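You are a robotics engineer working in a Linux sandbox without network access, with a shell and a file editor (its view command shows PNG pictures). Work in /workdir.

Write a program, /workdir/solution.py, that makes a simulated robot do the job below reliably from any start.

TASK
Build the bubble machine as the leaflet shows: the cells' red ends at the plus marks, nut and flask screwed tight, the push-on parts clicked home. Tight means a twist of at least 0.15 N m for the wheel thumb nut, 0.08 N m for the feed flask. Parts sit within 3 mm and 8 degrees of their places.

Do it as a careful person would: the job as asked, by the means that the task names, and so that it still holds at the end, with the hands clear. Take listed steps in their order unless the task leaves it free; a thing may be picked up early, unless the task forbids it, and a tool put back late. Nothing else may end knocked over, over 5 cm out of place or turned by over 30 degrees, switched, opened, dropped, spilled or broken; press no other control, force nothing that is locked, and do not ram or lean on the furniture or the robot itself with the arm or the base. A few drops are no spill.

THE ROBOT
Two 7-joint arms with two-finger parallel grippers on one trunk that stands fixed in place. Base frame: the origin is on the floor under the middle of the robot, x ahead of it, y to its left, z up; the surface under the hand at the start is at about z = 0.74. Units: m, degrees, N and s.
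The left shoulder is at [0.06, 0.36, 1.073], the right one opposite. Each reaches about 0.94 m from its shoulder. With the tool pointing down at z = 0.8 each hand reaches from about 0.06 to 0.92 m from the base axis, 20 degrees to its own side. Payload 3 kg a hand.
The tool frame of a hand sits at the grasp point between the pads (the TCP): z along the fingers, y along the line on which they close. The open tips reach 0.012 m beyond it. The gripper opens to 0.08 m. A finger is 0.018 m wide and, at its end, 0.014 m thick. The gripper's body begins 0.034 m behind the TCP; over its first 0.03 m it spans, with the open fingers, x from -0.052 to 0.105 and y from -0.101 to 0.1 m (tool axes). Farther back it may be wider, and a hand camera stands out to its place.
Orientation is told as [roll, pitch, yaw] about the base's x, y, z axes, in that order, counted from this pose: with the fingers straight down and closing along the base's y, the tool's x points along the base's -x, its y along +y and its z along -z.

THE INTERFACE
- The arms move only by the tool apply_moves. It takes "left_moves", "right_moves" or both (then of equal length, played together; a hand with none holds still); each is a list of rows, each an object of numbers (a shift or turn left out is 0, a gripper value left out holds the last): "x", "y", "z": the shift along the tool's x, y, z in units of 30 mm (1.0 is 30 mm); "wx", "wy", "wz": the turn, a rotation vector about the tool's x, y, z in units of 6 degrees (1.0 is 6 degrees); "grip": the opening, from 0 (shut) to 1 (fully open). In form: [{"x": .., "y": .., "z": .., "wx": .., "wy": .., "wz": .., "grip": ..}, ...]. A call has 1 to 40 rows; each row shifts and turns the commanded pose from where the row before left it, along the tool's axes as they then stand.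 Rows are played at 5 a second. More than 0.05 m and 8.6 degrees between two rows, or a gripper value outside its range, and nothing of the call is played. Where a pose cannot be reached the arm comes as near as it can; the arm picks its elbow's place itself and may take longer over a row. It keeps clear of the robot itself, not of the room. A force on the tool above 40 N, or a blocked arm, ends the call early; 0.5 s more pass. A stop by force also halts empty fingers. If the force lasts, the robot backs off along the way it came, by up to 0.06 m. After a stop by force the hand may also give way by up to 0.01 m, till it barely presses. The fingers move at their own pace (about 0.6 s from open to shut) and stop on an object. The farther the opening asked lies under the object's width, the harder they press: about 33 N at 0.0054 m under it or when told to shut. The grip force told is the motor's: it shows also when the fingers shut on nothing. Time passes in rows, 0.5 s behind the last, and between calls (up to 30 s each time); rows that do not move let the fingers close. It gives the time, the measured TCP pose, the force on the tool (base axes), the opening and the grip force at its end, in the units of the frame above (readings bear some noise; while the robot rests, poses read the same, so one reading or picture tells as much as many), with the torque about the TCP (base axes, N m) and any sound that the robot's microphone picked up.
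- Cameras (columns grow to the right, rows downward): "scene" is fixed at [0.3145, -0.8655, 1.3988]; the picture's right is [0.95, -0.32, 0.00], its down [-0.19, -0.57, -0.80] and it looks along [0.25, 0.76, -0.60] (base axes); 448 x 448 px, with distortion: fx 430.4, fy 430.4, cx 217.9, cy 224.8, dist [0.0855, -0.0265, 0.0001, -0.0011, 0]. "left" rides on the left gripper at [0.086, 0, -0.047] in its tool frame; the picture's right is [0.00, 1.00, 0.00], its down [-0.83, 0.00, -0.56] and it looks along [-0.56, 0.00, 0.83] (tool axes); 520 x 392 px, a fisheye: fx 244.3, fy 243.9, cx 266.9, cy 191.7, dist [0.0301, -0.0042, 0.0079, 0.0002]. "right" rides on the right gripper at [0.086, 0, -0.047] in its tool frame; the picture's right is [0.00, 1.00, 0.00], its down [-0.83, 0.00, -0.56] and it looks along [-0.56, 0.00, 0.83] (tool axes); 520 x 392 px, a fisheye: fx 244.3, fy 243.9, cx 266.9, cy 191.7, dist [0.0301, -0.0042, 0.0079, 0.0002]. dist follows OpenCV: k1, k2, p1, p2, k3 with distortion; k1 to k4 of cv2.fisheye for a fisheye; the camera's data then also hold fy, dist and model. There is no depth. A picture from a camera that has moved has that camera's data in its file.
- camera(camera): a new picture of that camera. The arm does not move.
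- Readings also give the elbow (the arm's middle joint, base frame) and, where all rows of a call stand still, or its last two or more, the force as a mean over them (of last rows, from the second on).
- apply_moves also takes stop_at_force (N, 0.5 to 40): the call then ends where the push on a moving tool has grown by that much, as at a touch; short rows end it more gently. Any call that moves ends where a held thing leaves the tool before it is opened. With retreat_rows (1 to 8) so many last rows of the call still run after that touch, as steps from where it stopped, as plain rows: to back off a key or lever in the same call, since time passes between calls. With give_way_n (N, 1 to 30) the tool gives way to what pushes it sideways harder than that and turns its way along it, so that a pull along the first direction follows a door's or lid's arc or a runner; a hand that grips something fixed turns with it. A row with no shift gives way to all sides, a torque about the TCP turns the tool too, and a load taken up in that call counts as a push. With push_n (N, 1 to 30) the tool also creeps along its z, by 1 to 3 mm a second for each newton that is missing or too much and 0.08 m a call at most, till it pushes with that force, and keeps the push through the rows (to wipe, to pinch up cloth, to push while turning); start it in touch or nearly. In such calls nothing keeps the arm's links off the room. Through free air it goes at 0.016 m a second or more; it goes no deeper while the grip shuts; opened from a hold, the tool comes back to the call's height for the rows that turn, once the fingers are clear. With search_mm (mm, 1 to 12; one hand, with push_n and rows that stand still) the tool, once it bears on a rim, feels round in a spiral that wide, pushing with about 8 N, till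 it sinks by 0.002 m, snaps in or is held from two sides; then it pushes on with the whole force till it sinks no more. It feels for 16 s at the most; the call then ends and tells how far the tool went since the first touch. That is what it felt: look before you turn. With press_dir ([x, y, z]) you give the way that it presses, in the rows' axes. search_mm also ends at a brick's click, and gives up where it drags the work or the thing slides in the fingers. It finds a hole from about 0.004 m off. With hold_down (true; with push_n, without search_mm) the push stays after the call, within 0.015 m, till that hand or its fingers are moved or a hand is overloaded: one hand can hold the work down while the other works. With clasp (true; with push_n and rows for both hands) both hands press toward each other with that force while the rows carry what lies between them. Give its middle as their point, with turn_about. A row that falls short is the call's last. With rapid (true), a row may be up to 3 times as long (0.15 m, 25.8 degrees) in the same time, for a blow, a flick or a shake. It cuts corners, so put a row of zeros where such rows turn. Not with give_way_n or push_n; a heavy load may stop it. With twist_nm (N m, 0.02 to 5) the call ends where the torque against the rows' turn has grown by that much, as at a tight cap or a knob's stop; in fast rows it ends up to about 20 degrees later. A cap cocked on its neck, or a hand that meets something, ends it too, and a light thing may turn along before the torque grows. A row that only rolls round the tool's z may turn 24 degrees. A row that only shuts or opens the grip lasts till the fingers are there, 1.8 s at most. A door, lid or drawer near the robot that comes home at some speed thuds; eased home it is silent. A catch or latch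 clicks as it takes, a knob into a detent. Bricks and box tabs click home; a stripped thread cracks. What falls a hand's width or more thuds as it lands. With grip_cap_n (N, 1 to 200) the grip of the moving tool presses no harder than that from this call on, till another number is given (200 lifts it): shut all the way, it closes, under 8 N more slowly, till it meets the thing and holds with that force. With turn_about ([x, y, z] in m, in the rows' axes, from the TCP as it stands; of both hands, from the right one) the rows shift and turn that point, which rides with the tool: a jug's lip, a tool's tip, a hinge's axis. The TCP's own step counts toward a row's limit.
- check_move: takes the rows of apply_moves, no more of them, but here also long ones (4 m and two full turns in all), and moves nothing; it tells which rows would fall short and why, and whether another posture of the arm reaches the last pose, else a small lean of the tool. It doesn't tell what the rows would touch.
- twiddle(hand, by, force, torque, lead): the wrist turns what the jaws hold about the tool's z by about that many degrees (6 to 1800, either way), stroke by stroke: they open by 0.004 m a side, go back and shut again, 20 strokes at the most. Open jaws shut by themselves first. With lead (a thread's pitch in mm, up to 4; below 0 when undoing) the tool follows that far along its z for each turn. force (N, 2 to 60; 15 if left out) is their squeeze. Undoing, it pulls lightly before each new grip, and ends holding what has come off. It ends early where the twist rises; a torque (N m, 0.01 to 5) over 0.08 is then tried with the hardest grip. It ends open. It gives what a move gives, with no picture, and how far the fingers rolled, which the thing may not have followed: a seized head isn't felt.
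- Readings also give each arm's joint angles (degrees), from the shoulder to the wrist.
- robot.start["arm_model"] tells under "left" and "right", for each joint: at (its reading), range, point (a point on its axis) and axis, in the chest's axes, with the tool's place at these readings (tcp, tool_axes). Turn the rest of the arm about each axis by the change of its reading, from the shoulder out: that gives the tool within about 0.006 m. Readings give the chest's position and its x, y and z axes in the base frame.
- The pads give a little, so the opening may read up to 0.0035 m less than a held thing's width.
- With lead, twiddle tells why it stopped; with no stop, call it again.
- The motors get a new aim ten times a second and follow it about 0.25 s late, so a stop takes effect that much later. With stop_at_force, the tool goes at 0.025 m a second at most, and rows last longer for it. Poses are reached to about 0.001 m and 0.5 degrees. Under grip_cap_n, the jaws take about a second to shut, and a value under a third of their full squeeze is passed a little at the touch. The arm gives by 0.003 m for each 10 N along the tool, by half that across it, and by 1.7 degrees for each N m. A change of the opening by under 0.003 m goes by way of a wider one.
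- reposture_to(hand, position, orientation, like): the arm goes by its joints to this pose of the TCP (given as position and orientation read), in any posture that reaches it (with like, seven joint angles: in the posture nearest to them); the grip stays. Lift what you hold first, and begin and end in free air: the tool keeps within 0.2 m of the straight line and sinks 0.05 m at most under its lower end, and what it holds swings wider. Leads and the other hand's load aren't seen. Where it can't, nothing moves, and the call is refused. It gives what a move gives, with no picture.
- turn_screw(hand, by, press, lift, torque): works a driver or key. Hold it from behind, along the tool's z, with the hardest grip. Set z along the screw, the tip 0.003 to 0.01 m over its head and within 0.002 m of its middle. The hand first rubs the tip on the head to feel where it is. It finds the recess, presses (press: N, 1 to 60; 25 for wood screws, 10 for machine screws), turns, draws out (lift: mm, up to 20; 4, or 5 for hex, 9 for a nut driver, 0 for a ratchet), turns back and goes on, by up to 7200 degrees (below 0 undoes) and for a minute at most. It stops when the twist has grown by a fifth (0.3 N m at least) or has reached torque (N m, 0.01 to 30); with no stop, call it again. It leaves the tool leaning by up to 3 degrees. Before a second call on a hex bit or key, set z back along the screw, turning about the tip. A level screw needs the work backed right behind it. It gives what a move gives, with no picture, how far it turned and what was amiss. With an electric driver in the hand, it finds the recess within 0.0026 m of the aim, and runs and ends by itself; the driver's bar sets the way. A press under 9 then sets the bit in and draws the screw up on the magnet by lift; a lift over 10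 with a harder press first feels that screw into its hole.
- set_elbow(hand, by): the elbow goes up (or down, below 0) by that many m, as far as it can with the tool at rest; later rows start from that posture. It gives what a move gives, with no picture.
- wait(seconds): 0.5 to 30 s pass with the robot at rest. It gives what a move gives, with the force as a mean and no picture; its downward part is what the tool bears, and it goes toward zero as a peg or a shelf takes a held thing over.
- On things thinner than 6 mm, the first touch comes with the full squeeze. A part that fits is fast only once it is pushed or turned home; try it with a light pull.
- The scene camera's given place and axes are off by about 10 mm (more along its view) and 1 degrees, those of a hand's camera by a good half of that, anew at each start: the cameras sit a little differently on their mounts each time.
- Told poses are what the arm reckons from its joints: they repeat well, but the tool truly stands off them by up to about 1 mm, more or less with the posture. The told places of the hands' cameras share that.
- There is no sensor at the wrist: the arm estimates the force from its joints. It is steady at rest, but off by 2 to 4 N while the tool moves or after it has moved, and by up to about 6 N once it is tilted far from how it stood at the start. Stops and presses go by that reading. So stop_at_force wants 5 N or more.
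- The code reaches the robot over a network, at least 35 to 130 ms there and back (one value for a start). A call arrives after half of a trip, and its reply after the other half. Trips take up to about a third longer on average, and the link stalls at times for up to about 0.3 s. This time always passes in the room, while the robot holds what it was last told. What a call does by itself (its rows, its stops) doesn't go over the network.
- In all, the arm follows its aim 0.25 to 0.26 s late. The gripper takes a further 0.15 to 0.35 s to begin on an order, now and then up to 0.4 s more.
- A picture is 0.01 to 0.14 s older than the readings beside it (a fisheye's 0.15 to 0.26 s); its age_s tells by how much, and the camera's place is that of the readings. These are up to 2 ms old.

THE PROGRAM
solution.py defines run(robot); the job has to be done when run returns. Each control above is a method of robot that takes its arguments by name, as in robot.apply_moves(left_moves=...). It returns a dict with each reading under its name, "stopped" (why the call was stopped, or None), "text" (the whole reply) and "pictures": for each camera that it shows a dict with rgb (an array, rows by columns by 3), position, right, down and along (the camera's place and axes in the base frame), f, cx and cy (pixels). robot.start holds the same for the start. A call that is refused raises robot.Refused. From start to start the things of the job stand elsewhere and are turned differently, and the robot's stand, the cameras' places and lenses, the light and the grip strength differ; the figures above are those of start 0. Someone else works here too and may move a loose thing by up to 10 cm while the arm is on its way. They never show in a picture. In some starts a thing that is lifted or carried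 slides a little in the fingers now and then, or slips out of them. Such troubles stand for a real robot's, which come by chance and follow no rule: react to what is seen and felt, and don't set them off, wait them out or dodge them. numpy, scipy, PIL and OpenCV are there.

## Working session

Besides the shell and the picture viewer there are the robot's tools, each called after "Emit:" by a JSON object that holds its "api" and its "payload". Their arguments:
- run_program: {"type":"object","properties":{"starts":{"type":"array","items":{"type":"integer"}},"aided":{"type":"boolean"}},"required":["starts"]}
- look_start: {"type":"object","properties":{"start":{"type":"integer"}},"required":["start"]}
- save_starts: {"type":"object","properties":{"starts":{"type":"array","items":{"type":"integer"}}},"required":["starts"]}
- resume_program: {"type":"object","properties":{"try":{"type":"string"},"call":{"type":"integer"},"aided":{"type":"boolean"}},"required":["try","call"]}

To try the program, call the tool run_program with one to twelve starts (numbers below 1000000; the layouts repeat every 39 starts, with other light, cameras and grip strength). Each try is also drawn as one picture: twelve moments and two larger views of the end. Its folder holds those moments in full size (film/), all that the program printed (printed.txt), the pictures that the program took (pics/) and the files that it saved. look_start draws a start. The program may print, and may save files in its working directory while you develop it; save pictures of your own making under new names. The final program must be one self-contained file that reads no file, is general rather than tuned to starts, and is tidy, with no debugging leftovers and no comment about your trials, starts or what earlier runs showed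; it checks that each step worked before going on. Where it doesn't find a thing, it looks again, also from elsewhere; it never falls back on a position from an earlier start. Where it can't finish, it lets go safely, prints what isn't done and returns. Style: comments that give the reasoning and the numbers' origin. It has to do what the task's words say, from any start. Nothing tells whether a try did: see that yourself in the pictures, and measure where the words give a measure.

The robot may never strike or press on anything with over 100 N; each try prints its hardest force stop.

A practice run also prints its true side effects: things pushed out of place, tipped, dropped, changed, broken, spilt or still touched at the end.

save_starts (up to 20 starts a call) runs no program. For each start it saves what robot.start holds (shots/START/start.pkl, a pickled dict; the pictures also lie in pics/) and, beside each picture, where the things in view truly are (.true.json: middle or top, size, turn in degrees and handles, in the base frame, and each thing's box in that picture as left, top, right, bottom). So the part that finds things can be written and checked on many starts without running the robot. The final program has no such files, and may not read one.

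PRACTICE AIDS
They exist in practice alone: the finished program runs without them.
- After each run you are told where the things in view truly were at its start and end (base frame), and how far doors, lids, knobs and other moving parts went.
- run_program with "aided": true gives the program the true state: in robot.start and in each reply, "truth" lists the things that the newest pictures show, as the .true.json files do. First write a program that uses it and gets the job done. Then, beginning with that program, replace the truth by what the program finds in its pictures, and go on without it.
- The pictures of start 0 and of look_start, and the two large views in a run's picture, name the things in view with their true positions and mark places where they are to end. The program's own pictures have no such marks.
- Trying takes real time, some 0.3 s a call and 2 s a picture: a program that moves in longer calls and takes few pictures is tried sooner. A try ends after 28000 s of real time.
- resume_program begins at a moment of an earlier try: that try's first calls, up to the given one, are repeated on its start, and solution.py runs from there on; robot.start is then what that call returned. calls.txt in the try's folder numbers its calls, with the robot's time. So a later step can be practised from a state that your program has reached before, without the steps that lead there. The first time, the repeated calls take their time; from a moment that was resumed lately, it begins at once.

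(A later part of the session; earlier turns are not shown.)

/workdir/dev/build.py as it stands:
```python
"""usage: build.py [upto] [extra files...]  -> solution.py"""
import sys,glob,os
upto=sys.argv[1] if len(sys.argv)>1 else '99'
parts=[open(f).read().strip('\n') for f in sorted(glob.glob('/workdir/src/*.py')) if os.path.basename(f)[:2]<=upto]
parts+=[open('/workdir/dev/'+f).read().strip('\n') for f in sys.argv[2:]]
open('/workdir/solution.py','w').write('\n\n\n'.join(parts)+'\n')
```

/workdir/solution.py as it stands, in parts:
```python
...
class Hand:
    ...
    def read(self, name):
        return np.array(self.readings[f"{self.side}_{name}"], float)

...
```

Emit:
{"api": "run_program", "payload": {"starts": [0], "aided": true}}

```text
start 0: the program ran to its end; ended at 172 s after 41 calls; force stops 0; side effects: none; picture: runs/012_start0/film.png
truly, at the start (base frame, m): machine base middle [0.575, -0.117, 0.792], turned -85.0 degrees; battery cell middle [0.436, 0.187, 0.747], turned 26.0 degrees; battery cell middle [0.553, 0.108, 0.747], turned -161.0 degrees; wheel gearbox middle [0.537, 0.185, 0.785], turned -177.0 degrees; drip dish middle [0.642, 0.246, 0.753], turned -91.0 degrees; foam wick middle [0.821, 0.065, 0.766], turned -65.0 degrees; bubble wand middle [0.422, -0.35, 0.747], turned -68.0 degrees; bubble wand middle [0.475, -0.473, 0.747], turned -172.0 degrees; bubble wand middle [0.749, -0.34, 0.747], turned 137.0 degrees; bubble wand middle [0.443, -0.246, 0.747], turned -57.0 degrees; bubble wand middle [0.587, -0.423, 0.747], turned -108.0 degrees; bubble wand middle [0.51, -0.389, 0.747], turned 126.0 degrees; wheel hub middle [0.652, -0.313, 0.749], turned -92.0 degrees; battery cover middle [0.43,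 -0.089, 0.75], turned 109.0 degrees; speed knob middle [0.566, -0.311, 0.749], turned -50.0 degrees; fan motor middle [0.788, 0.166, 0.759], turned -120.0 degrees
truly, at the end (base frame, m): machine base middle [0.575, -0.117, 0.792], turned -85.0 degrees; battery cell middle [0.436, 0.187, 0.747], turned 26.0 degrees; battery cell middle [0.553, 0.108, 0.747], turned -161.0 degrees; wheel gearbox middle [0.537, 0.185, 0.785], turned -177.0 degrees; drip dish middle [0.642, 0.246, 0.753], turned -91.0 degrees; foam wick middle [0.821, 0.065, 0.766], turned -65.0 degrees; bubble wand middle [0.422, -0.35, 0.747], turned -68.0 degrees; bubble wand middle [0.475, -0.473, 0.747], turned -172.0 degrees; bubble wand middle [0.749, -0.34, 0.747], turned 137.0 degrees; bubble wand middle [0.443, -0.246, 0.747], turned -57.0 degrees; bubble wand middle [0.587, -0.423, 0.747], turned -108.0 degrees; bubble wand middle [0.51, -0.389, 0.747], turned 126.0 degrees; wheel hub middle [0.652, -0.313, 0.749], turned -92.0 degrees; battery cover middle [0.43, -0.089, 0.75], turned 109.0 degrees; speed knob middle [0.566, -0.311, 0.749], turned -50.0 degrees; fan motor middle [0.788, 0.166, 0.759], turned -120.0 degrees
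727)
left [0.52 0.3  0.93] 30 4s [ 19.  -4.  -9. 152.  68.  17. -96.] [   8.   -6.    0.  155.   75.   17. -105.] (0.0005655795062911256, 0.2808657142985876)
left [0.34 0.2  0.93] 17 6s [  30.  -16.   -2.  157.    6.   56. -166.] [  28.  -16.    0.  157.    6.   56. -166.] (0.0009060042152201081, 0.11979126215560318)
left [0.49 0.55 0.93] 51 6s [-13.   4.   3. 143. -70.  56. -42.] [ -9.   3.   0. 143. -69.  56. -42.] (0.0012081517401690142, 0.2566536746870953)
left [0.48 0.4  0.93] 58 2s [ -0.   5.  15. 142. -60.  72. -33.] [ 15.   5.   0. 143. -59.  71. -33.] (0.0007341047360390168, 0.3322004594209287)
left [ 0.34 -0.07  0.93] 6 4s [ 26.   9.  31. 130.  -6.  48.  10.] [ 56.   8.   0. 130.   1.  48.   6.] (0.0017156243409184083, 0.3047998548051467)
left [0.64 0.03 0.93] 6 3s [ 11.  33.  24.  94. -20.  60. -43.] [ 31.  31.   0.  95.  -6.  58. -51.] (0.0012758027237691788, 0.40350579145608334)
left [0.55 0.33 0.93] 1 3s [ -22.    4.   25.  138.   -1.   39. -120.] [   3.    3.    0.  137.    2.   40. -122.] (0.000879578367981718, 0.4247236367114606)
left [0.38 0.52 0.93] 20 7s [-48. -13.  15. 155.  26.  53.  39.] [-34. -13.   0. 155.  22.  52.  42.] (0.0011853087708109267, 0.030981487505017623)
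left [0.4  0.12 0.93] 25 6s [ 10. -12.  32. 160.  67.  14. -78.] [ 34. -13.   0. 166.  72.  10. -93.] (0.0008802390122093994, 0.2733463014040541)
left [0.37 0.5  0.93] 7 5s [-52. -20.  29. 160.  17.  46.   7.] [-25. -19.   0. 160.   3.  45.  17.] (0.0011333894648889076, 0.31677331066269093)
left [0.39 0.18 0.93] 37 9s [  5. -19.  33. 163. -54.  31. -62.] [ 39. -16.   0. 163. -63.  40. -55.] (0.0011097477466479179, 0.42389715234558406)
left [0.35 0.42 0.93] 55 11s [-11. -15. -28. 164.  47.  66.  33.] [-39. -14.   0. 163.  51.  72.  29.] (0.00041306997044344344, 0.17860298890957485)
untangled 7.5 [-32.4 -33.   -1.1 152.3  -0.8  60.7 -32.8] (0.0003162277660169084, 0.22360677504447465) 1.2190449137201043 5]
right_ft_torque: [0.16, 0.03, -0.03]
right_gripper_width: 0.0799
right_grasp_force: 0.0
right_joint angles: [-32.4, -33.0, -1.2, 152.3, -0.6, 60.5, -33.1]
right_elbow: [-0.028, -0.3061, 1.3831]
chest position: [-0.0001, -0.0, 1.0731]
chest axes: [[1.0, 0.0, 0.0], [0.0, 1.0, 0.0], [0.0, 0.0, 1.0]]
Stopped: test over
Not mounted: wheel hub, battery cover, air duct, drip dish, wheel thumb nut, wheel gearbox, foam wick, feed flask, fan, bubble wand, bubble wand, bubble wand, bubble wand, bubble wand, bubble wand, battery cell, battery cell, feed arm, speed knob, fan motor.
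```

```bash
cd /workdir; cut -c1-170 runs/012_start0/printed.txt | head -16; cat runs/012_start0/notes.txt | cut -c1-200; cd dev; python build.py 99 rec.py; python -c "import ast;ast.parse(open('/workdir/solution.py').read())"
```

```text
right [ 0.55 -0.43  0.93] 33 7s [ -7.  19.  -5. 112.  13.  80.  14.] [-12.  19.   0. 112.  11.  80.  15.] (0.0007210023780040793, 0.15984285910942966)
right [ 0.34 -0.38  0.93] 47 5s [ -1.  -1.   3. 144.  -8.  84.  -7.] [  2.  -1.   0. 144.  -8.  84.  -7.] (0.0012385395434638745, 0.2513680306718099)
right [ 0.44 -0.03  0.93] 29 6s [  34.    1.    5.  144.   57.   26. -101.] [  39.    0.    0.  145.   58.   27. -102.] (0.0009053586526671288, 0.33457253829869893)
right [0.47 0.04 0.93] 7 4s [  36.   17.    7.  118.    5.   50. -130.] [  42.   16.    0.  118.    7.   50. -132.] (0.0008505950911681914, 0.2401401776057089)
right [ 0.65 -0.39  0.93] 55 6s [ 26.  51. -28.  72. -12. 104. -40.] [  7.  48.   0.  70. -29. 109. -31.] (0.001100634702772426, 0.3484649149501451)
right [ 0.59 -0.21  0.93] 49 5s [   6.   16.   -2.  125.   63.   59. -132.] [   4.   16.    0.  125.   63.   58. -132.] (0.0007811518141597639, 0.38252966692475276)
right [0.43 0.09 0.93] 53 5s [ 65.  30.  -1. 102. -46.  81. -42.] [ 65.  30.   0. 102. -46.  82. -42.] (0.0011192533947507759, 0.11854445003360334)
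right [ 0.58 -0.04  0.93] 39 5s [ 43.  16. -15. 127. -78.  13. -78.] [ 31.  14.   0. 131. -94.  17. -64.] (0.0004305381753550209, 0.14123443080358514)
right [ 0.46 -0.39  0.93] 4 10s [ 11. -12. -16. 156.   0.  35.  98.] [ -5. -12.   0. 156.   6.  36.  94.] (0.00025820920895758753, 0.14351289032506476)
right [0.69 0.02 0.93] 16 4s [25. 48.  5. 67. 11. 72. 62.] [28. 48.  0. 66. 15. 73. 60.] (0.0013156670863417501, 0.2688035487979044)
right [0.55 0.08 0.93] 23 4s [ 25.  22.  16. 120.  -8.  16.  -2.] [ 42.  21.   0. 121.   9.  16. -14.] (0.0005061757496096654, 0.3302498500367011)
right [ 0.63 -0.53  0.93] 47 5s [ -39.   35.   13.   93.   30.   84. -137.] [ -28.   35.    0.   92.   36.   87. -140.] (0.0014604984287890767, 0.14832689890964526)
right [ 0.59 -0.4   0.93] 32 6s [ -8.  17.  -5. 118.  32.  66.  42.] [-13.  17.   0. 118.  30.  65.  43.] (0.00037243872170837085, 0.21775968395815498)
right [ 0.41 -0.53  0.93] 18 3s [-14.  -6. -12. 146.   2.  57.   8.] [-27.  -5.   0. 145.   3.  58.   7.] (0.0008991607129147094, 0.26293462806538315)
untangled 4.700000000000003 [-32.6 -33.   -1.1 152.3  -0.5  60.6 -33.3] (0.00033166247903550347, 0.14142134726121763) 1.161069590762935 ]
right_ft_torque: [0.17, 0.08, -0.14]
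 17   UNTANGLE right [-14.6 -34.6 -18.1 152.1 -11.4 61.5 -24.2] [360.0 -560.3 1059.5]
 18     now [-32.6 -33.0 -1.1 152.3 -0.5 60.6 -33.3] [360.1 -560.1 1059.7]
 20   elbow left 0.27 0.04 0.50
 33   elbow left -0.16 -0.06 0.49
 36   UNTANGLE left [-9.9 -35.6 -22.1 151.8 -14.5 62.4 -21.2] [360.4 559.5 1060.8]
 37     now [-32.4 -33.0 -1.1 152.3 -0.8 60.7 -32.8] [359.9 559.7 1060.0]
```

Emit:
{"api": "run_program", "payload": {"starts": [42,49,53,55,56,57,60,61,68,69,72,77]}}

```text
start 42: the program ran to its end; ended at 1167 s after 485 calls; force stops 0; side effects: none; picture: runs/013_start42/film.png
truly, at the start (base frame, m): machine base middle [0.527, -0.204, 0.792], turned -92.0 degrees; battery cell middle [0.35, 0.034, 0.747], turned -92.0 degrees; battery cell middle [0.53, 0.004, 0.753], turned -86.0 degrees; wheel gearbox middle [0.552, 0.237, 0.785], turned -172.0 degrees; drip dish middle [0.549, 0.109, 0.753], turned -90.0 degrees; foam wick middle [0.63, 0.144, 0.766], turned -35.0 degrees; bubble wand middle [0.451, -0.465, 0.747], turned -86.0 degrees; bubble wand middle [0.64, -0.475, 0.747], turned 15.0 degrees; bubble wand middle [0.393, -0.383, 0.747], turned 168.0 degrees; bubble wand middle [0.507, -0.556, 0.747], turned 3.0 degrees; bubble wand middle [0.662, -0.188, 0.747], turned 75.0 degrees; bubble wand middle [0.411, -0.551, 0.747], turned 28.0 degrees; wheel hub middle [0.684, -0.303, 0.749], turned -92.0 degrees; battery cover middle [0.404, -0.027, 0.75], turned 95.0 degrees; speed knob middle [0.381, -0.283, 0.749], turned -62.0 degrees; fan motor middle [0.586, 0.029, 0.759], turned -107.0 degrees
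truly, at the end (base frame, m): machine base middle [0.527, -0.204, 0.792], turned -92.0 degrees; wheel gearbox middle [0.552, -0.194, 0.805], turned 90.0 degrees; drip dish middle [0.551, -0.269, 0.773], turned -32.0 degrees; foam wick middle [0.551, -0.268, 0.79], turned -46.0 degrees; bubble wand middle [0.503, -0.223, 0.829], turned -151.0 degrees; bubble wand middle [0.554, -0.136, 0.829], turned 89.0 degrees; bubble wand middle [0.553, -0.252, 0.829], turned -90.0 degrees; bubble wand middle [0.603, -0.223, 0.829], turned -30.0 degrees; bubble wand middle [0.604, -0.165, 0.829], turned 30.0 degrees; bubble wand middle [0.503, -0.164, 0.829], turned 149.0 degrees; wheel hub middle [0.553, -0.194, 0.827], turned -31.0 degrees; battery cover middle [0.485, -0.192, 0.77], turned 88.0 degrees; speed knob middle [0.488, -0.094, 0.769], turned 55.0 degrees; fan middle [0.555, -0.119, 0.798], turned 52.0 degrees; air duct middle [0.555, -0.119, 0.788], turned -123.0 degrees; wheel thumb nut middle [0.552, -0.194, 0.844], turned 11.0 degrees
The bubble machine is built.

start 49: the program ran to its end; ended at 1087 s after 462 calls; force stops 0; side effects: none; picture: runs/013_start49/film.png
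truly, at the start (base frame, m): machine base middle [0.579, -0.104, 0.792], turned -90.0 degrees; battery cell middle [0.386, 0.161, 0.747], turned -111.0 degrees; battery cell middle [0.502, 0.124, 0.753], turned -97.0 degrees; wheel gearbox middle [0.661, 0.252, 0.785], turned -69.0 degrees; drip dish middle [0.54, 0.251, 0.753], turned 73.0 degrees; foam wick middle [0.448, 0.25, 0.766], turned 27.0 degrees; bubble wand middle [0.423, -0.33, 0.747], turned 48.0 degrees; bubble wand middle [0.462, -0.156, 0.747], turned 95.0 degrees; bubble wand middle [0.596, -0.514, 0.747], turned -25.0 degrees; bubble wand middle [0.538, -0.41, 0.747], turned -87.0 degrees; bubble wand middle [0.525, -0.3, 0.747], turned 107.0 degrees; bubble wand middle [0.677, -0.365, 0.747], turned 115.0 degrees; wheel hub middle [0.395, -0.474, 0.749], turned -122.0 degrees; battery cover middle [0.441, -0.009, 0.75], turned -71.0 degrees; speed knob middle [0.399, -0.128, 0.749], turned 105.0 degrees; fan motor middle [0.434, 0.339, 0.759], turned 37.0 degrees
truly, at the end (base frame, m): machine base middle [0.577, -0.107, 0.792], turned -90.0 degrees; wheel gearbox middle [0.602, -0.095, 0.805], turned -88.0 degrees; drip dish middle [0.603, -0.171, 0.773], turned 59.0 degrees; foam wick middle [0.602, -0.171, 0.79], turned 22.0 degrees; bubble wand middle [0.551, -0.067, 0.829], turned 152.0 degrees; bubble wand middle [0.601, -0.036, 0.829], turned 92.0 degrees; bubble wand middle [0.652, -0.064, 0.829], turned 33.0 degrees; bubble wand middle [0.604, -0.153, 0.829], turned -87.0 degrees; bubble wand middle [0.553, -0.126, 0.829], turned -148.0 degrees; bubble wand middle [0.654, -0.121, 0.829], turned -28.0 degrees; wheel hub middle [0.602, -0.095, 0.827], turned -28.0 degrees;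 battery cover middle [0.534, -0.095, 0.77], turned -90.0 degrees; speed knob middle [0.534, 0.003, 0.769], turned -180.0 degrees; fan motor middle [0.602, -0.02, 0.779], turned -39.0 degrees; fan middle [0.602, -0.02, 0.798], turned -161.0 degrees; air duct middle [0.602, -0.02, 0.788], turned 43.0 degrees
The bubble machine is built.

start 53: the program ran to its end; ended at 1274 s after 524 calls; force stops 0; side effects: none; picture: runs/013_start53/film.png
truly, at the start (base frame, m): machine base middle [0.614, -0.059, 0.792], turned -89.0 degrees; battery cell middle [0.445, 0.233, 0.747], turned 110.0 degrees; battery cell middle [0.572, 0.168, 0.747], turned 57.0 degrees; wheel gearbox middle [0.772, 0.25, 0.785], turned 102.0 degrees; drip dish middle [0.457, 0.32, 0.753], turned -70.0 degrees; foam wick middle [0.715, 0.285, 0.766], turned -87.0 degrees; bubble wand middle [0.833, -0.329, 0.747], turned -45.0 degrees; bubble wand middle [0.674, -0.381, 0.747], turned -1.0 degrees; bubble wand middle [0.532, -0.287, 0.747], turned -105.0 degrees; bubble wand middle [0.47, -0.061, 0.747], turned 113.0 degrees; bubble wand middle [0.532, -0.405, 0.747], turned -122.0 degrees; bubble wand middle [0.463, -0.256, 0.747], turned -82.0 degrees; wheel hub middle [0.788, -0.172, 0.749], turned 21.0 degrees; battery cover middle [0.649, 0.206, 0.75], turned -101.0 degrees; speed knob middle [0.739, -0.263, 0.749], turned -37.0 degrees; fan motor middle [0.59, 0.302, 0.759], turned 75.0 degrees
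truly, at the end (base frame, m): machine base middle [0.613, -0.059, 0.792], turned -89.0 degrees; wheel gearbox middle [0.638, -0.046, 0.805], turned 93.0 degrees; drip dish middle [0.641, -0.122, 0.773], turned -68.0 degrees; foam wick middle [0.641, -0.123, 0.79], turned -79.0 degrees; bubble wand middle [0.688, -0.016, 0.829], turned 33.0 degrees; bubble wand middle [0.637, 0.011, 0.829], turned 92.0 degrees; bubble wand middle [0.587, -0.02, 0.829], turned 152.0 degrees; bubble wand middle [0.59, -0.078, 0.829], turned -147.0 degrees; bubble wand middle [0.641, -0.105, 0.829], turned -88.0 degrees; bubble wand middle [0.691, -0.073, 0.829], turned -27.0 degrees; wheel hub middle [0.639, -0.047, 0.827], turned 92.0 degrees; battery cover middle [0.57, -0.048, 0.77], turned -88.0 degrees; speed knob middle [0.568, 0.05, 0.769], turned -20.0 degrees; fan motor middle [0.636, 0.028, 0.779], turned 61.0 degrees; fan middle [0.636, 0.028, 0.798], turned -88.0 degrees; air duct middle [0.636, 0.028, 0.788], turned 158.0 degrees
The bubble machine is built.

start 55: the program ran to its end; ended at 1106 s after 478 calls; force stops 0; side effects: none; picture: runs/013_start55/film.png
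truly, at the start (base frame, m): machine base middle [0.62, 0.048, 0.792], turned -90.0 degrees; battery cell middle [0.451, 0.357, 0.747], turned -161.0 degrees; battery cell middle [0.596, 0.304, 0.747], turned 50.0 degrees; wheel gearbox middle [0.699, 0.356, 0.785], turned -136.0 degrees; drip dish middle [0.53, 0.353, 0.753], turned -99.0 degrees; foam wick middle [0.627, 0.468, 0.766], turned 98.0 degrees; bubble wand middle [0.468, -0.141, 0.747], turned 87.0 degrees; bubble wand middle [0.485, -0.263, 0.747], turned -92.0 degrees; bubble wand middle [0.491, 0.016, 0.747], turned 5.0 degrees; bubble wand middle [0.646, -0.303, 0.747], turned 67.0 degrees; bubble wand middle [0.514, -0.364, 0.747], turned 160.0 degrees; bubble wand middle [0.58, -0.171, 0.747], turned 123.0 degrees; wheel hub middle [0.761, -0.075, 0.749], turned -141.0 degrees; battery cover middle [0.477, 0.139, 0.75], turned -81.0 degrees; speed knob middle [0.439, -0.061, 0.749], turned -104.0 degrees; fan motor middle [0.519, -0.11, 0.759], turned 2.0 degrees
truly, at the end (base frame, m): machine base middle [0.619, 0.048, 0.792], turned -90.0 degrees; wheel gearbox middle [0.644, 0.059, 0.805], turned -89.0 degrees; drip dish middle [0.645, -0.016, 0.773], turned 33.0 degrees; foam wick middle [0.645, -0.016, 0.79], turned 64.0 degrees; bubble wand middle [0.693, 0.091, 0.829], turned 34.0 degrees; bubble wand middle [0.646, 0.001, 0.829], turned -87.0 degrees; bubble wand middle [0.696, 0.033, 0.829], turned -27.0 degrees; bubble wand middle [0.641, 0.118, 0.829], turned 93.0 degrees; bubble wand middle [0.595, 0.028, 0.829], turned -147.0 degrees; bubble wand middle [0.592, 0.086, 0.829], turned 153.0 degrees; wheel hub middle [0.644, 0.059, 0.827], turned 153.0 degrees; battery cover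 middle [0.576, 0.059, 0.77], turned -90.0 degrees; speed knob middle [0.576, 0.157, 0.769], turned -142.0 degrees; fan middle [0.644, 0.135, 0.798], turned 126.0 degrees; air duct middle [0.644, 0.135, 0.788], turned -83.0 degrees; wheel thumb nut middle [0.644, 0.059, 0.844], turned 78.0 degrees
The bubble machine is built.

start 56: the program ran to its end; ended at 1404 s after 582 calls; force stops 0; side effects: none; picture: runs/013_start56/film.png
truly, at the start (base frame, m): machine base middle [0.565, -0.003, 0.792], turned -92.0 degrees; battery cell middle [0.395, 0.154, 0.747], turned 135.0 degrees; battery cell middle [0.512, 0.186, 0.753], turned -176.0 degrees; wheel gearbox middle [0.811, 0.339, 0.785], turned 149.0 degrees; drip dish middle [0.655, 0.338, 0.753], turned -2.0 degrees; foam wick middle [0.654, 0.198, 0.766], turned -10.0 degrees; bubble wand middle [0.483, -0.411, 0.747], turned -97.0 degrees; bubble wand middle [0.591, -0.453, 0.747], turned 174.0 degrees; bubble wand middle [0.519, -0.189, 0.747], turned -86.0 degrees; bubble wand middle [0.793, -0.293, 0.747], turned -157.0 degrees; bubble wand middle [0.558, -0.343, 0.747], turned -34.0 degrees; bubble wand middle [0.582, -0.253, 0.747], turned 110.0 degrees; wheel hub middle [0.719, -0.138, 0.749], turned -7.0 degrees; battery cover middle [0.442, 0.002, 0.75], turned -97.0 degrees; speed knob middle [0.438, -0.154, 0.749], turned -92.0 degrees; fan motor middle [0.58, 0.292, 0.759], turned 30.0 degrees
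truly, at the end (base frame, m): machine base middle [0.565, -0.003, 0.792], turned -92.0 degrees; wheel gearbox middle [0.591, 0.007, 0.805], turned 89.0 degrees; drip dish middle [0.589, -0.068, 0.773], turned 135.0 degrees; foam wick middle [0.588, -0.068, 0.79], turned 2.0 degrees; bubble wand middle [0.591, -0.051, 0.829], turned -89.0 degrees; bubble wand middle [0.539, 0.035, 0.829], turned 152.0 degrees; bubble wand middle [0.541, -0.023, 0.829], turned -148.0 degrees; bubble wand middle [0.641, -0.021, 0.829], turned -28.0 degrees; bubble wand middle [0.64, 0.038, 0.829], turned 33.0 degrees; bubble wand middle [0.589, 0.065, 0.829], turned 92.0 degrees; wheel hub middle [0.59, 0.007, 0.827], turned -29.0 degrees; battery cover middle [0.523, 0.01, 0.77], turned -91.0 degrees; speed knob middle [0.526, 0.108, 0.769], turned -35.0 degrees; fan middle [0.593, 0.083, 0.798], turned 124.0 degrees; air duct middle [0.593, 0.083, 0.788], turned -78.0 degrees; wheel thumb nut middle [0.591, 0.007, 0.844], turned 93.0 degrees
the battery cell slipped out of the fingers; trying again
the bubble wand slipped out of the fingers; trying again
The bubble machine is built.

start 57: the program ran to its end; ended at 1205 s after 518 calls; force stops 0; side effects: none; picture: runs/013_start57/film.png
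truly, at the start (base frame, m): machine base middle [0.631, -0.057, 0.792], turned -87.0 degrees; battery cell middle [0.44, 0.15, 0.747], turned 47.0 degrees; battery cell middle [0.513, 0.214, 0.747], turned -33.0 degrees; wheel gearbox middle [0.583, 0.318, 0.785], turned 9.0 degrees; drip dish middle [0.673, 0.415, 0.753], turned -146.0 degrees; foam wick middle [0.685, 0.322, 0.766], turned 169.0 degrees; bubble wand middle [0.479, -0.288, 0.747], turned -90.0 degrees; bubble wand middle [0.854, -0.394, 0.747], turned -47.0 degrees; bubble wand middle [0.579, -0.267, 0.747], turned 45.0 degrees; bubble wand middle [0.614, -0.379, 0.747], turned -22.0 degrees; bubble wand middle [0.504, -0.437, 0.747], turned -23.0 degrees; bubble wand middle [0.847, -0.258, 0.747], turned -143.0 degrees; wheel hub middle [0.703, -0.257, 0.749], turned -86.0 degrees; battery cover middle [0.5, -0.029, 0.75], turned -86.0 degrees; speed knob middle [0.503, -0.205, 0.749], turned -57.0 degrees; fan motor middle [0.626, 0.113, 0.759], turned 13.0 degrees
truly, at the end (base frame, m): machine base middle [0.632, -0.057, 0.792], turned -87.0 degrees; wheel gearbox middle [0.656, -0.044, 0.805], turned -85.0 degrees; drip dish middle [0.661, -0.119, 0.773], turned -146.0 degrees; foam wick middle [0.662, -0.119, 0.79], turned 153.0 degrees; bubble wand middle [0.608, -0.076, 0.829], turned -145.0 degrees; bubble wand middle [0.708, -0.068, 0.829], turned -25.0 degrees; bubble wand middle [0.651, 0.015, 0.829], turned 95.0 degrees; bubble wand middle [0.603, -0.019, 0.829], turned 155.0 degrees; bubble wand middle [0.704, -0.011, 0.829], turned 35.0 degrees; bubble wand middle [0.66, -0.101, 0.829], turned -85.0 degrees; wheel hub middle [0.656, -0.043, 0.827], turned -85.0 degrees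; battery cover middle [0.588, -0.048, 0.77], turned -87.0 degrees; speed knob middle [0.582, 0.05, 0.769], turned -9.0 degrees; fan middle [0.652, 0.031, 0.798], turned 59.0 degrees; air duct middle [0.652, 0.031, 0.788], turned 128.0 degrees; wheel thumb nut middle [0.656, -0.044, 0.844], turned -69.0 degrees
the fan has turned in the fingers; trying again
The bubble machine is built.

start 60: the program ran to its end; ended at 1234 s after 503 calls; force stops 0; side effects: none; picture: runs/013_start60/film.png
truly, at the start (base frame, m): machine base middle [0.566, -0.154, 0.792], turned 90.0 degrees; battery cell middle [0.473, -0.012, 0.747], turned -7.0 degrees; battery cell middle [0.57, 0.034, 0.747], turned -102.0 degrees; wheel gearbox middle [0.48, 0.15, 0.785], turned 133.0 degrees; drip dish middle [0.726, 0.223, 0.753], turned 82.0 degrees; foam wick middle [0.646, 0.207, 0.766], turned -99.0 degrees; bubble wand middle [0.458, -0.511, 0.747], turned 25.0 degrees; bubble wand middle [0.484, -0.586, 0.747], turned -177.0 degrees; bubble wand middle [0.488, -0.405, 0.747], turned -4.0 degrees; bubble wand middle [0.554, -0.499, 0.747], turned -102.0 degrees; bubble wand middle [0.762, -0.389, 0.747], turned -119.0 degrees; bubble wand middle [0.739, -0.221, 0.747], turned 28.0 degrees; wheel hub middle [0.663, -0.381, 0.749], turned -87.0 degrees; battery cover middle [0.43, -0.108, 0.75], turned 95.0 degrees; speed knob middle [0.438, -0.219, 0.749], turned -90.0 degrees; fan motor middle [0.572, 0.097, 0.759], turned 5.0 degrees
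truly, at the end (base frame, m): machine base middle [0.565, -0.154, 0.792], turned 90.0 degrees; wheel gearbox middle [0.54, -0.165, 0.805], turned 91.0 degrees; drip dish middle [0.54, -0.091, 0.773], turned 49.0 degrees; foam wick middle [0.54, -0.092, 0.79], turned -137.0 degrees; bubble wand middle [0.541, -0.107, 0.829], turned 90.0 degrees; bubble wand middle [0.54, -0.223, 0.829], turned -90.0 degrees; bubble wand middle [0.591, -0.137, 0.829], turned 30.0 degrees; bubble wand middle [0.49, -0.194, 0.829], turned -150.0 degrees; bubble wand middle [0.59, -0.195, 0.829], turned -30.0 degrees; bubble wand middle [0.49, -0.136, 0.829], turned 150.0 degrees; wheel hub middle [0.54, -0.165, 0.827], turned -90.0 degrees; battery cover middle [0.608, -0.166, 0.77], turned 90.0 degrees; speed knob middle [0.607, -0.264, 0.769], turned -105.0 degrees; fan middle [0.539, -0.24, 0.798], turned 89.0 degrees; air duct middle [0.539, -0.241, 0.788], turned 4.0 degrees; wheel thumb nut middle [0.54, -0.165, 0.844], turned -86.0 degrees
The bubble machine is built.

start 61: the program ran to its end; ended at 1370 s after 595 calls; force stops 0; side effects: none; picture: runs/013_start61/film.png
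truly, at the start (base frame, m): machine base middle [0.613, -0.048, 0.792], turned -92.0 degrees; battery cell middle [0.481, 0.126, 0.753], turned -180.0 degrees; battery cell middle [0.516, 0.203, 0.751], turned 59.0 degrees; wheel gearbox middle [0.597, 0.161, 0.785], turned 98.0 degrees; drip dish middle [0.732, 0.33, 0.753], turned 104.0 degrees; foam wick middle [0.664, 0.246, 0.766], turned -120.0 degrees; bubble wand middle [0.526, -0.364, 0.747], turned 66.0 degrees; bubble wand middle [0.458, -0.469, 0.747], turned 89.0 degrees; bubble wand middle [0.735, -0.393, 0.747], turned 99.0 degrees; bubble wand middle [0.484, -0.126, 0.747], turned -99.0 degrees; bubble wand middle [0.508, -0.235, 0.747], turned -152.0 degrees; bubble wand middle [0.575, -0.473, 0.747], turned -88.0 degrees; wheel hub middle [0.774, -0.26, 0.749], turned -117.0 degrees; battery cover middle [0.472, -0.008, 0.75], turned -91.0 degrees; speed knob middle [0.424, -0.19, 0.749], turned -37.0 degrees; fan motor middle [0.716, 0.12, 0.759], turned 180.0 degrees
truly, at the end (base frame, m): machine base middle [0.613, -0.048, 0.792], turned -92.0 degrees; wheel gearbox middle [0.638, -0.037, 0.805], turned 90.0 degrees; drip dish middle [0.636, -0.113, 0.773], turned -106.0 degrees; foam wick middle [0.636, -0.113, 0.79], turned -122.0 degrees; bubble wand middle [0.69, -0.01, 0.829], turned 28.0 degrees; bubble wand middle [0.587, -0.064, 0.829], turned -152.0 degrees; bubble wand middle [0.641, 0.021, 0.829], turned 88.0 degrees; bubble wand middle [0.688, -0.068, 0.829], turned -32.0 degrees; bubble wand middle [0.59, -0.006, 0.829], turned 148.0 degrees; bubble wand middle [0.636, -0.095, 0.829], turned -92.0 degrees; wheel hub middle [0.639, -0.037, 0.827], turned -32.0 degrees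; battery cover middle [0.57, -0.035, 0.77], turned -92.0 degrees; speed knob middle [0.574, 0.063, 0.769], turned -25.0 degrees; fan motor middle [0.641, 0.038, 0.779], turned -138.0 degrees; fan middle [0.641, 0.038, 0.798], turned -20.0 degrees; air duct middle [0.641, 0.038, 0.788], turned 166.0 degrees
the fingers didn't close on the battery cell; trying again
the bubble wand slipped out of the fingers; trying again
the bubble wand slipped out of the fingers; trying again
The bubble machine is built.

start 68: the program ran to its end; ended at 1368 s after 589 calls; force stops 0; side effects: none; picture: runs/013_start68/film.png
truly, at the start (base frame, m): machine base middle [0.488, 0.025, 0.792], turned -95.0 degrees; battery cell middle [0.323, 0.332, 0.747], turned 162.0 degrees; battery cell middle [0.395, 0.297, 0.747], turned 85.0 degrees; wheel gearbox middle [0.593, 0.455, 0.785], turned -120.0 degrees; drip dish middle [0.619, 0.239, 0.753], turned 98.0 degrees; foam wick middle [0.362, 0.442, 0.766], turned 116.0 degrees; bubble wand middle [0.328, -0.151, 0.747], turned -151.0 degrees; bubble wand middle [0.442, -0.198, 0.747], turned 73.0 degrees; bubble wand middle [0.579, -0.421, 0.747], turned 18.0 degrees; bubble wand middle [0.388, -0.317, 0.747], turned 150.0 degrees; bubble wand middle [0.654, -0.339, 0.747], turned 112.0 degrees; bubble wand middle [0.363, -0.462, 0.747], turned -168.0 degrees; wheel hub middle [0.55, -0.202, 0.749], turned -161.0 degrees; battery cover middle [0.354, -0.016, 0.75], turned -80.0 degrees; speed knob middle [0.352, -0.23, 0.749], turned 70.0 degrees; fan motor middle [0.533, 0.337, 0.759], turned -93.0 degrees
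truly, at the end (base frame, m): machine base middle [0.485, 0.026, 0.792], turned -94.0 degrees; wheel gearbox middle [0.511, 0.036, 0.805], turned -93.0 degrees; drip dish middle [0.506, -0.039, 0.773], turned 120.0 degrees; foam wick middle [0.507, -0.039, 0.79], turned 38.0 degrees; bubble wand middle [0.506, -0.022, 0.829], turned -95.0 degrees; bubble wand middle [0.516, 0.094, 0.829], turned 85.0 degrees; bubble wand middle [0.564, 0.061, 0.829], turned 26.0 degrees; bubble wand middle [0.458, 0.012, 0.829], turned -155.0 degrees; bubble wand middle [0.463, 0.069, 0.829], turned 146.0 degrees; bubble wand middle [0.559, 0.003, 0.829], turned -35.0 degrees; wheel hub middle [0.511, 0.036, 0.827], turned -95.0 degrees; battery cover middle [0.443, 0.04, 0.77], turned -94.0 degrees; speed knob middle [0.45, 0.138, 0.769], turned 97.0 degrees; fan middle [0.516, 0.111, 0.798], turned -166.0 degrees; air duct middle [0.516, 0.111, 0.788], turned -109.0 degrees; wheel thumb nut middle [0.511, 0.036, 0.844], turned -119.0 degrees
the battery cell isn't where it was; trying again
the battery cover slipped out of the fingers; trying again
the wheel hub slipped out of the fingers; trying again
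The bubble machine is built.

start 69: the program ran to its end; ended at 1143 s after 499 calls; force stops 0; side effects: none; picture: runs/013_start69/film.png
truly, at the start (base frame, m): machine base middle [0.62, -0.102, 0.792], turned -90.0 degrees; battery cell middle [0.459, 0.188, 0.747], turned -131.0 degrees; battery cell middle [0.565, 0.126, 0.753], turned -174.0 degrees; wheel gearbox middle [0.626, 0.113, 0.785], turned 70.0 degrees; drip dish middle [0.568, 0.261, 0.753], turned 134.0 degrees; foam wick middle [0.467, 0.039, 0.766], turned 6.0 degrees; bubble wand middle [0.788, -0.295, 0.747], turned -172.0 degrees; bubble wand middle [0.671, -0.299, 0.747], turned 85.0 degrees; bubble wand middle [0.625, -0.575, 0.747], turned -69.0 degrees; bubble wand middle [0.5, -0.398, 0.747], turned 0.0 degrees; bubble wand middle [0.61, -0.302, 0.747], turned -83.0 degrees; bubble wand middle [0.493, -0.472, 0.747], turned -168.0 degrees; wheel hub middle [0.803, -0.48, 0.749], turned -4.0 degrees; battery cover middle [0.486, -0.06, 0.75], turned -91.0 degrees; speed knob middle [0.537, -0.296, 0.749], turned -98.0 degrees; fan motor middle [0.45, -0.182, 0.759], turned 102.0 degrees
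truly, at the end (base frame, m): machine base middle [0.62, -0.058, 0.792], turned -90.0 degrees; wheel gearbox middle [0.645, -0.046, 0.805], turned 91.0 degrees; drip dish middle [0.645, -0.122, 0.773], turned 146.0 degrees; foam wick middle [0.645, -0.121, 0.79], turned -14.0 degrees; bubble wand middle [0.647, -0.104, 0.829], turned -88.0 degrees; bubble wand middle [0.594, -0.019, 0.829], turned 152.0 degrees; bubble wand middle [0.694, -0.015, 0.829], turned 33.0 degrees; bubble wand middle [0.642, 0.012, 0.829], turned 93.0 degrees; bubble wand middle [0.696, -0.074, 0.829], turned -28.0 degrees; bubble wand middle [0.596, -0.077, 0.829], turned -148.0 degrees; wheel hub middle [0.645, -0.046, 0.827], turned 32.0 degrees; battery cover middle [0.577, -0.046, 0.77], turned -90.0 degrees; speed knob middle [0.577, 0.052, 0.769], turned -40.0 degrees; fan motor middle [0.645, 0.028, 0.779], turned 87.0 degrees; fan middle [0.645, 0.028, 0.798], turned -90.0 degrees; air duct middle [0.645, 0.028, 0.788], turned -110.0 degrees
The bubble machine is built.

start 72: the program ran to its end; ended at 1214 s after 519 calls; force stops 0; side effects: none; picture: runs/013_start72/film.png
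truly, at the start (base frame, m): machine base middle [0.525, -0.083, 0.792], turned -85.0 degrees; battery cell middle [0.509, 0.156, 0.747], turned 114.0 degrees; battery cell middle [0.561, 0.106, 0.747], turned -16.0 degrees; wheel gearbox middle [0.336, 0.011, 0.785], turned 91.0 degrees; drip dish middle [0.453, 0.209, 0.753], turned 38.0 degrees; foam wick middle [0.37, 0.224, 0.766], turned -64.0 degrees; bubble wand middle [0.371, -0.186, 0.747], turned 93.0 degrees; bubble wand middle [0.434, -0.454, 0.747], turned 73.0 degrees; bubble wand middle [0.525, -0.275, 0.747], turned -119.0 degrees; bubble wand middle [0.433, -0.346, 0.747], turned -112.0 degrees; bubble wand middle [0.716, -0.457, 0.747], turned 57.0 degrees; bubble wand middle [0.53, -0.437, 0.747], turned -179.0 degrees; wheel hub middle [0.673, -0.301, 0.749], turned -160.0 degrees; battery cover middle [0.392, -0.036, 0.75], turned -82.0 degrees; speed knob middle [0.356, -0.308, 0.749], turned 30.0 degrees; fan motor middle [0.74, 0.172, 0.759], turned 44.0 degrees
truly, at the end (base frame, m): machine base middle [0.521, -0.084, 0.792], turned -87.0 degrees; wheel gearbox middle [0.545, -0.071, 0.805], turned 95.0 degrees; drip dish middle [0.548, -0.146, 0.773], turned 27.0 degrees; foam wick middle [0.549, -0.146, 0.79], turned -80.0 degrees; bubble wand middle [0.592, -0.037, 0.829], turned 37.0 degrees; bubble wand middle [0.492, -0.048, 0.829], turned 157.0 degrees; bubble wand middle [0.599, -0.095, 0.829], turned -23.0 degrees; bubble wand middle [0.498, -0.106, 0.829], turned -144.0 degrees; bubble wand middle [0.539, -0.014, 0.829], turned 97.0 degrees; bubble wand middle [0.551, -0.129, 0.829], turned -84.0 degrees; wheel hub middle [0.545, -0.071, 0.827], turned -144.0 degrees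; battery cover middle [0.477, -0.075, 0.77], turned -87.0 degrees; speed knob middle [0.471, 0.023, 0.769], turned 3.0 degrees; fan middle [0.541, 0.003, 0.798], turned -15.0 degrees; air duct middle [0.541, 0.004, 0.788], turned 163.0 degrees; wheel thumb nut middle [0.545, -0.071, 0.844], turned 57.0 degrees
the bubble wand isn't where it was; trying again
The bubble machine is built.

start 77: the program ran to its end; ended at 1264 s after 529 calls; force stops 0; side effects: none; picture: runs/013_start77/film.png
truly, at the start (base frame, m): machine base middle [0.607, -0.112, 0.792], turned -90.0 degrees; battery cell middle [0.433, 0.142, 0.747], turned 99.0 degrees; battery cell middle [0.519, 0.102, 0.752], turned -105.0 degrees; wheel gearbox middle [0.673, 0.198, 0.785], turned 47.0 degrees; drip dish middle [0.633, 0.305, 0.753], turned 165.0 degrees; foam wick middle [0.89, 0.101, 0.766], turned 94.0 degrees; bubble wand middle [0.526, -0.324, 0.747], turned 31.0 degrees; bubble wand middle [0.842, -0.487, 0.747], turned -22.0 degrees; bubble wand middle [0.744, -0.22, 0.747], turned 37.0 degrees; bubble wand middle [0.485, -0.427, 0.747], turned -18.0 degrees; bubble wand middle [0.498, -0.536, 0.747], turned 45.0 degrees; bubble wand middle [0.61, -0.45, 0.747], turned -63.0 degrees; wheel hub middle [0.627, -0.324, 0.749], turned -88.0 degrees; battery cover middle [0.464, 0.021, 0.75], turned -84.0 degrees; speed knob middle [0.481, -0.231, 0.749], turned -118.0 degrees; fan motor middle [0.841, 0.082, 0.759], turned 175.0 degrees
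truly, at the end (base frame, m): machine base middle [0.594, -0.138, 0.792], turned -90.0 degrees; wheel gearbox middle [0.619, -0.127, 0.805], turned 91.0 degrees; drip dish middle [0.618, -0.203, 0.773], turned 73.0 degrees; foam wick middle [0.618, -0.202, 0.79], turned -20.0 degrees; bubble wand middle [0.568, -0.099, 0.829], turned 152.0 degrees; bubble wand middle [0.569, -0.157, 0.829], turned -148.0 degrees; bubble wand middle [0.668, -0.096, 0.829], turned 32.0 degrees; bubble wand middle [0.67, -0.154, 0.829], turned -28.0 degrees; bubble wand middle [0.618, -0.069, 0.829], turned 92.0 degrees; bubble wand middle [0.62, -0.185, 0.829], turned -88.0 degrees; wheel hub middle [0.619, -0.127, 0.827], turned -88.0 degrees; battery cover middle [0.551, -0.127, 0.77], turned -91.0 degrees; speed knob middle [0.551, -0.029, 0.769], turned -29.0 degrees; fan motor middle [0.619, -0.052, 0.779], turned 99.0 degrees; fan middle [0.619, -0.052, 0.798], turned 53.0 degrees; air duct middle [0.619, -0.052, 0.788], turned 35.0 degrees
The bubble machine is built.
```

```bash
cd /workdir; ls; ls runs | tail -30; wc src/*; cat dev/build.py; cat dev/n.sh
```

```text
dev
pics
runs
shots
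solution.py
src
start0
v
010_start25
010_start26
010_start37
010_start4
010_start9
011_start10
011_start12
011_start13
011_start15
011_start17
011_start19
011_start2
011_start22
011_start24
011_start27
011_start5
011_start7
012_start0
013_start42
013_start49
013_start53
013_start55
013_start56
013_start57
013_start60
013_start61
013_start68
013_start69
013_start72
013_start77
    12     30    253 src/00_head.py
    77    273   2112 src/10_geometry.py
   160   1124   8902 src/20_shapes.py
    23    171   1133 src/30_paints.py
   106    925   6897 src/35_models.py
   115    966   6858 src/37_kinds.py
   180   1226  10145 src/40_view.py
   127    910   6836 src/45_fit.py
   189   1329  10765 src/47_find.py
   277   1987  15737 src/50_bench.py
   225   1632  12700 src/60_hand.py
   319   2449  17723 src/65_plan.py
   505   3060  27282 src/70_fitter.py
  2315  16082 127343 total
"""usage: build.py [upto] [extra files...]  -> solution.py"""
import sys,glob,os
upto=sys.argv[1] if len(sys.argv)>1 else '99'
parts=[open(f).read().strip('\n') for f in sorted(glob.glob('/workdir/src/*.py')) if os.path.basename(f)[:2]<=upto]
parts+=[open('/workdir/dev/'+f).read().strip('\n') for f in sys.argv[2:]]
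open('/workdir/solution.py','w').write('\n\n\n'.join(parts)+'\n')
#!/bin/bash
# n.sh run a b
awk -v a=$2 -v b=$3 '$1>=a && $1<=b' /workdir/runs/$1/notes.txt | cut -c1-${4:-170}; echo ----
```

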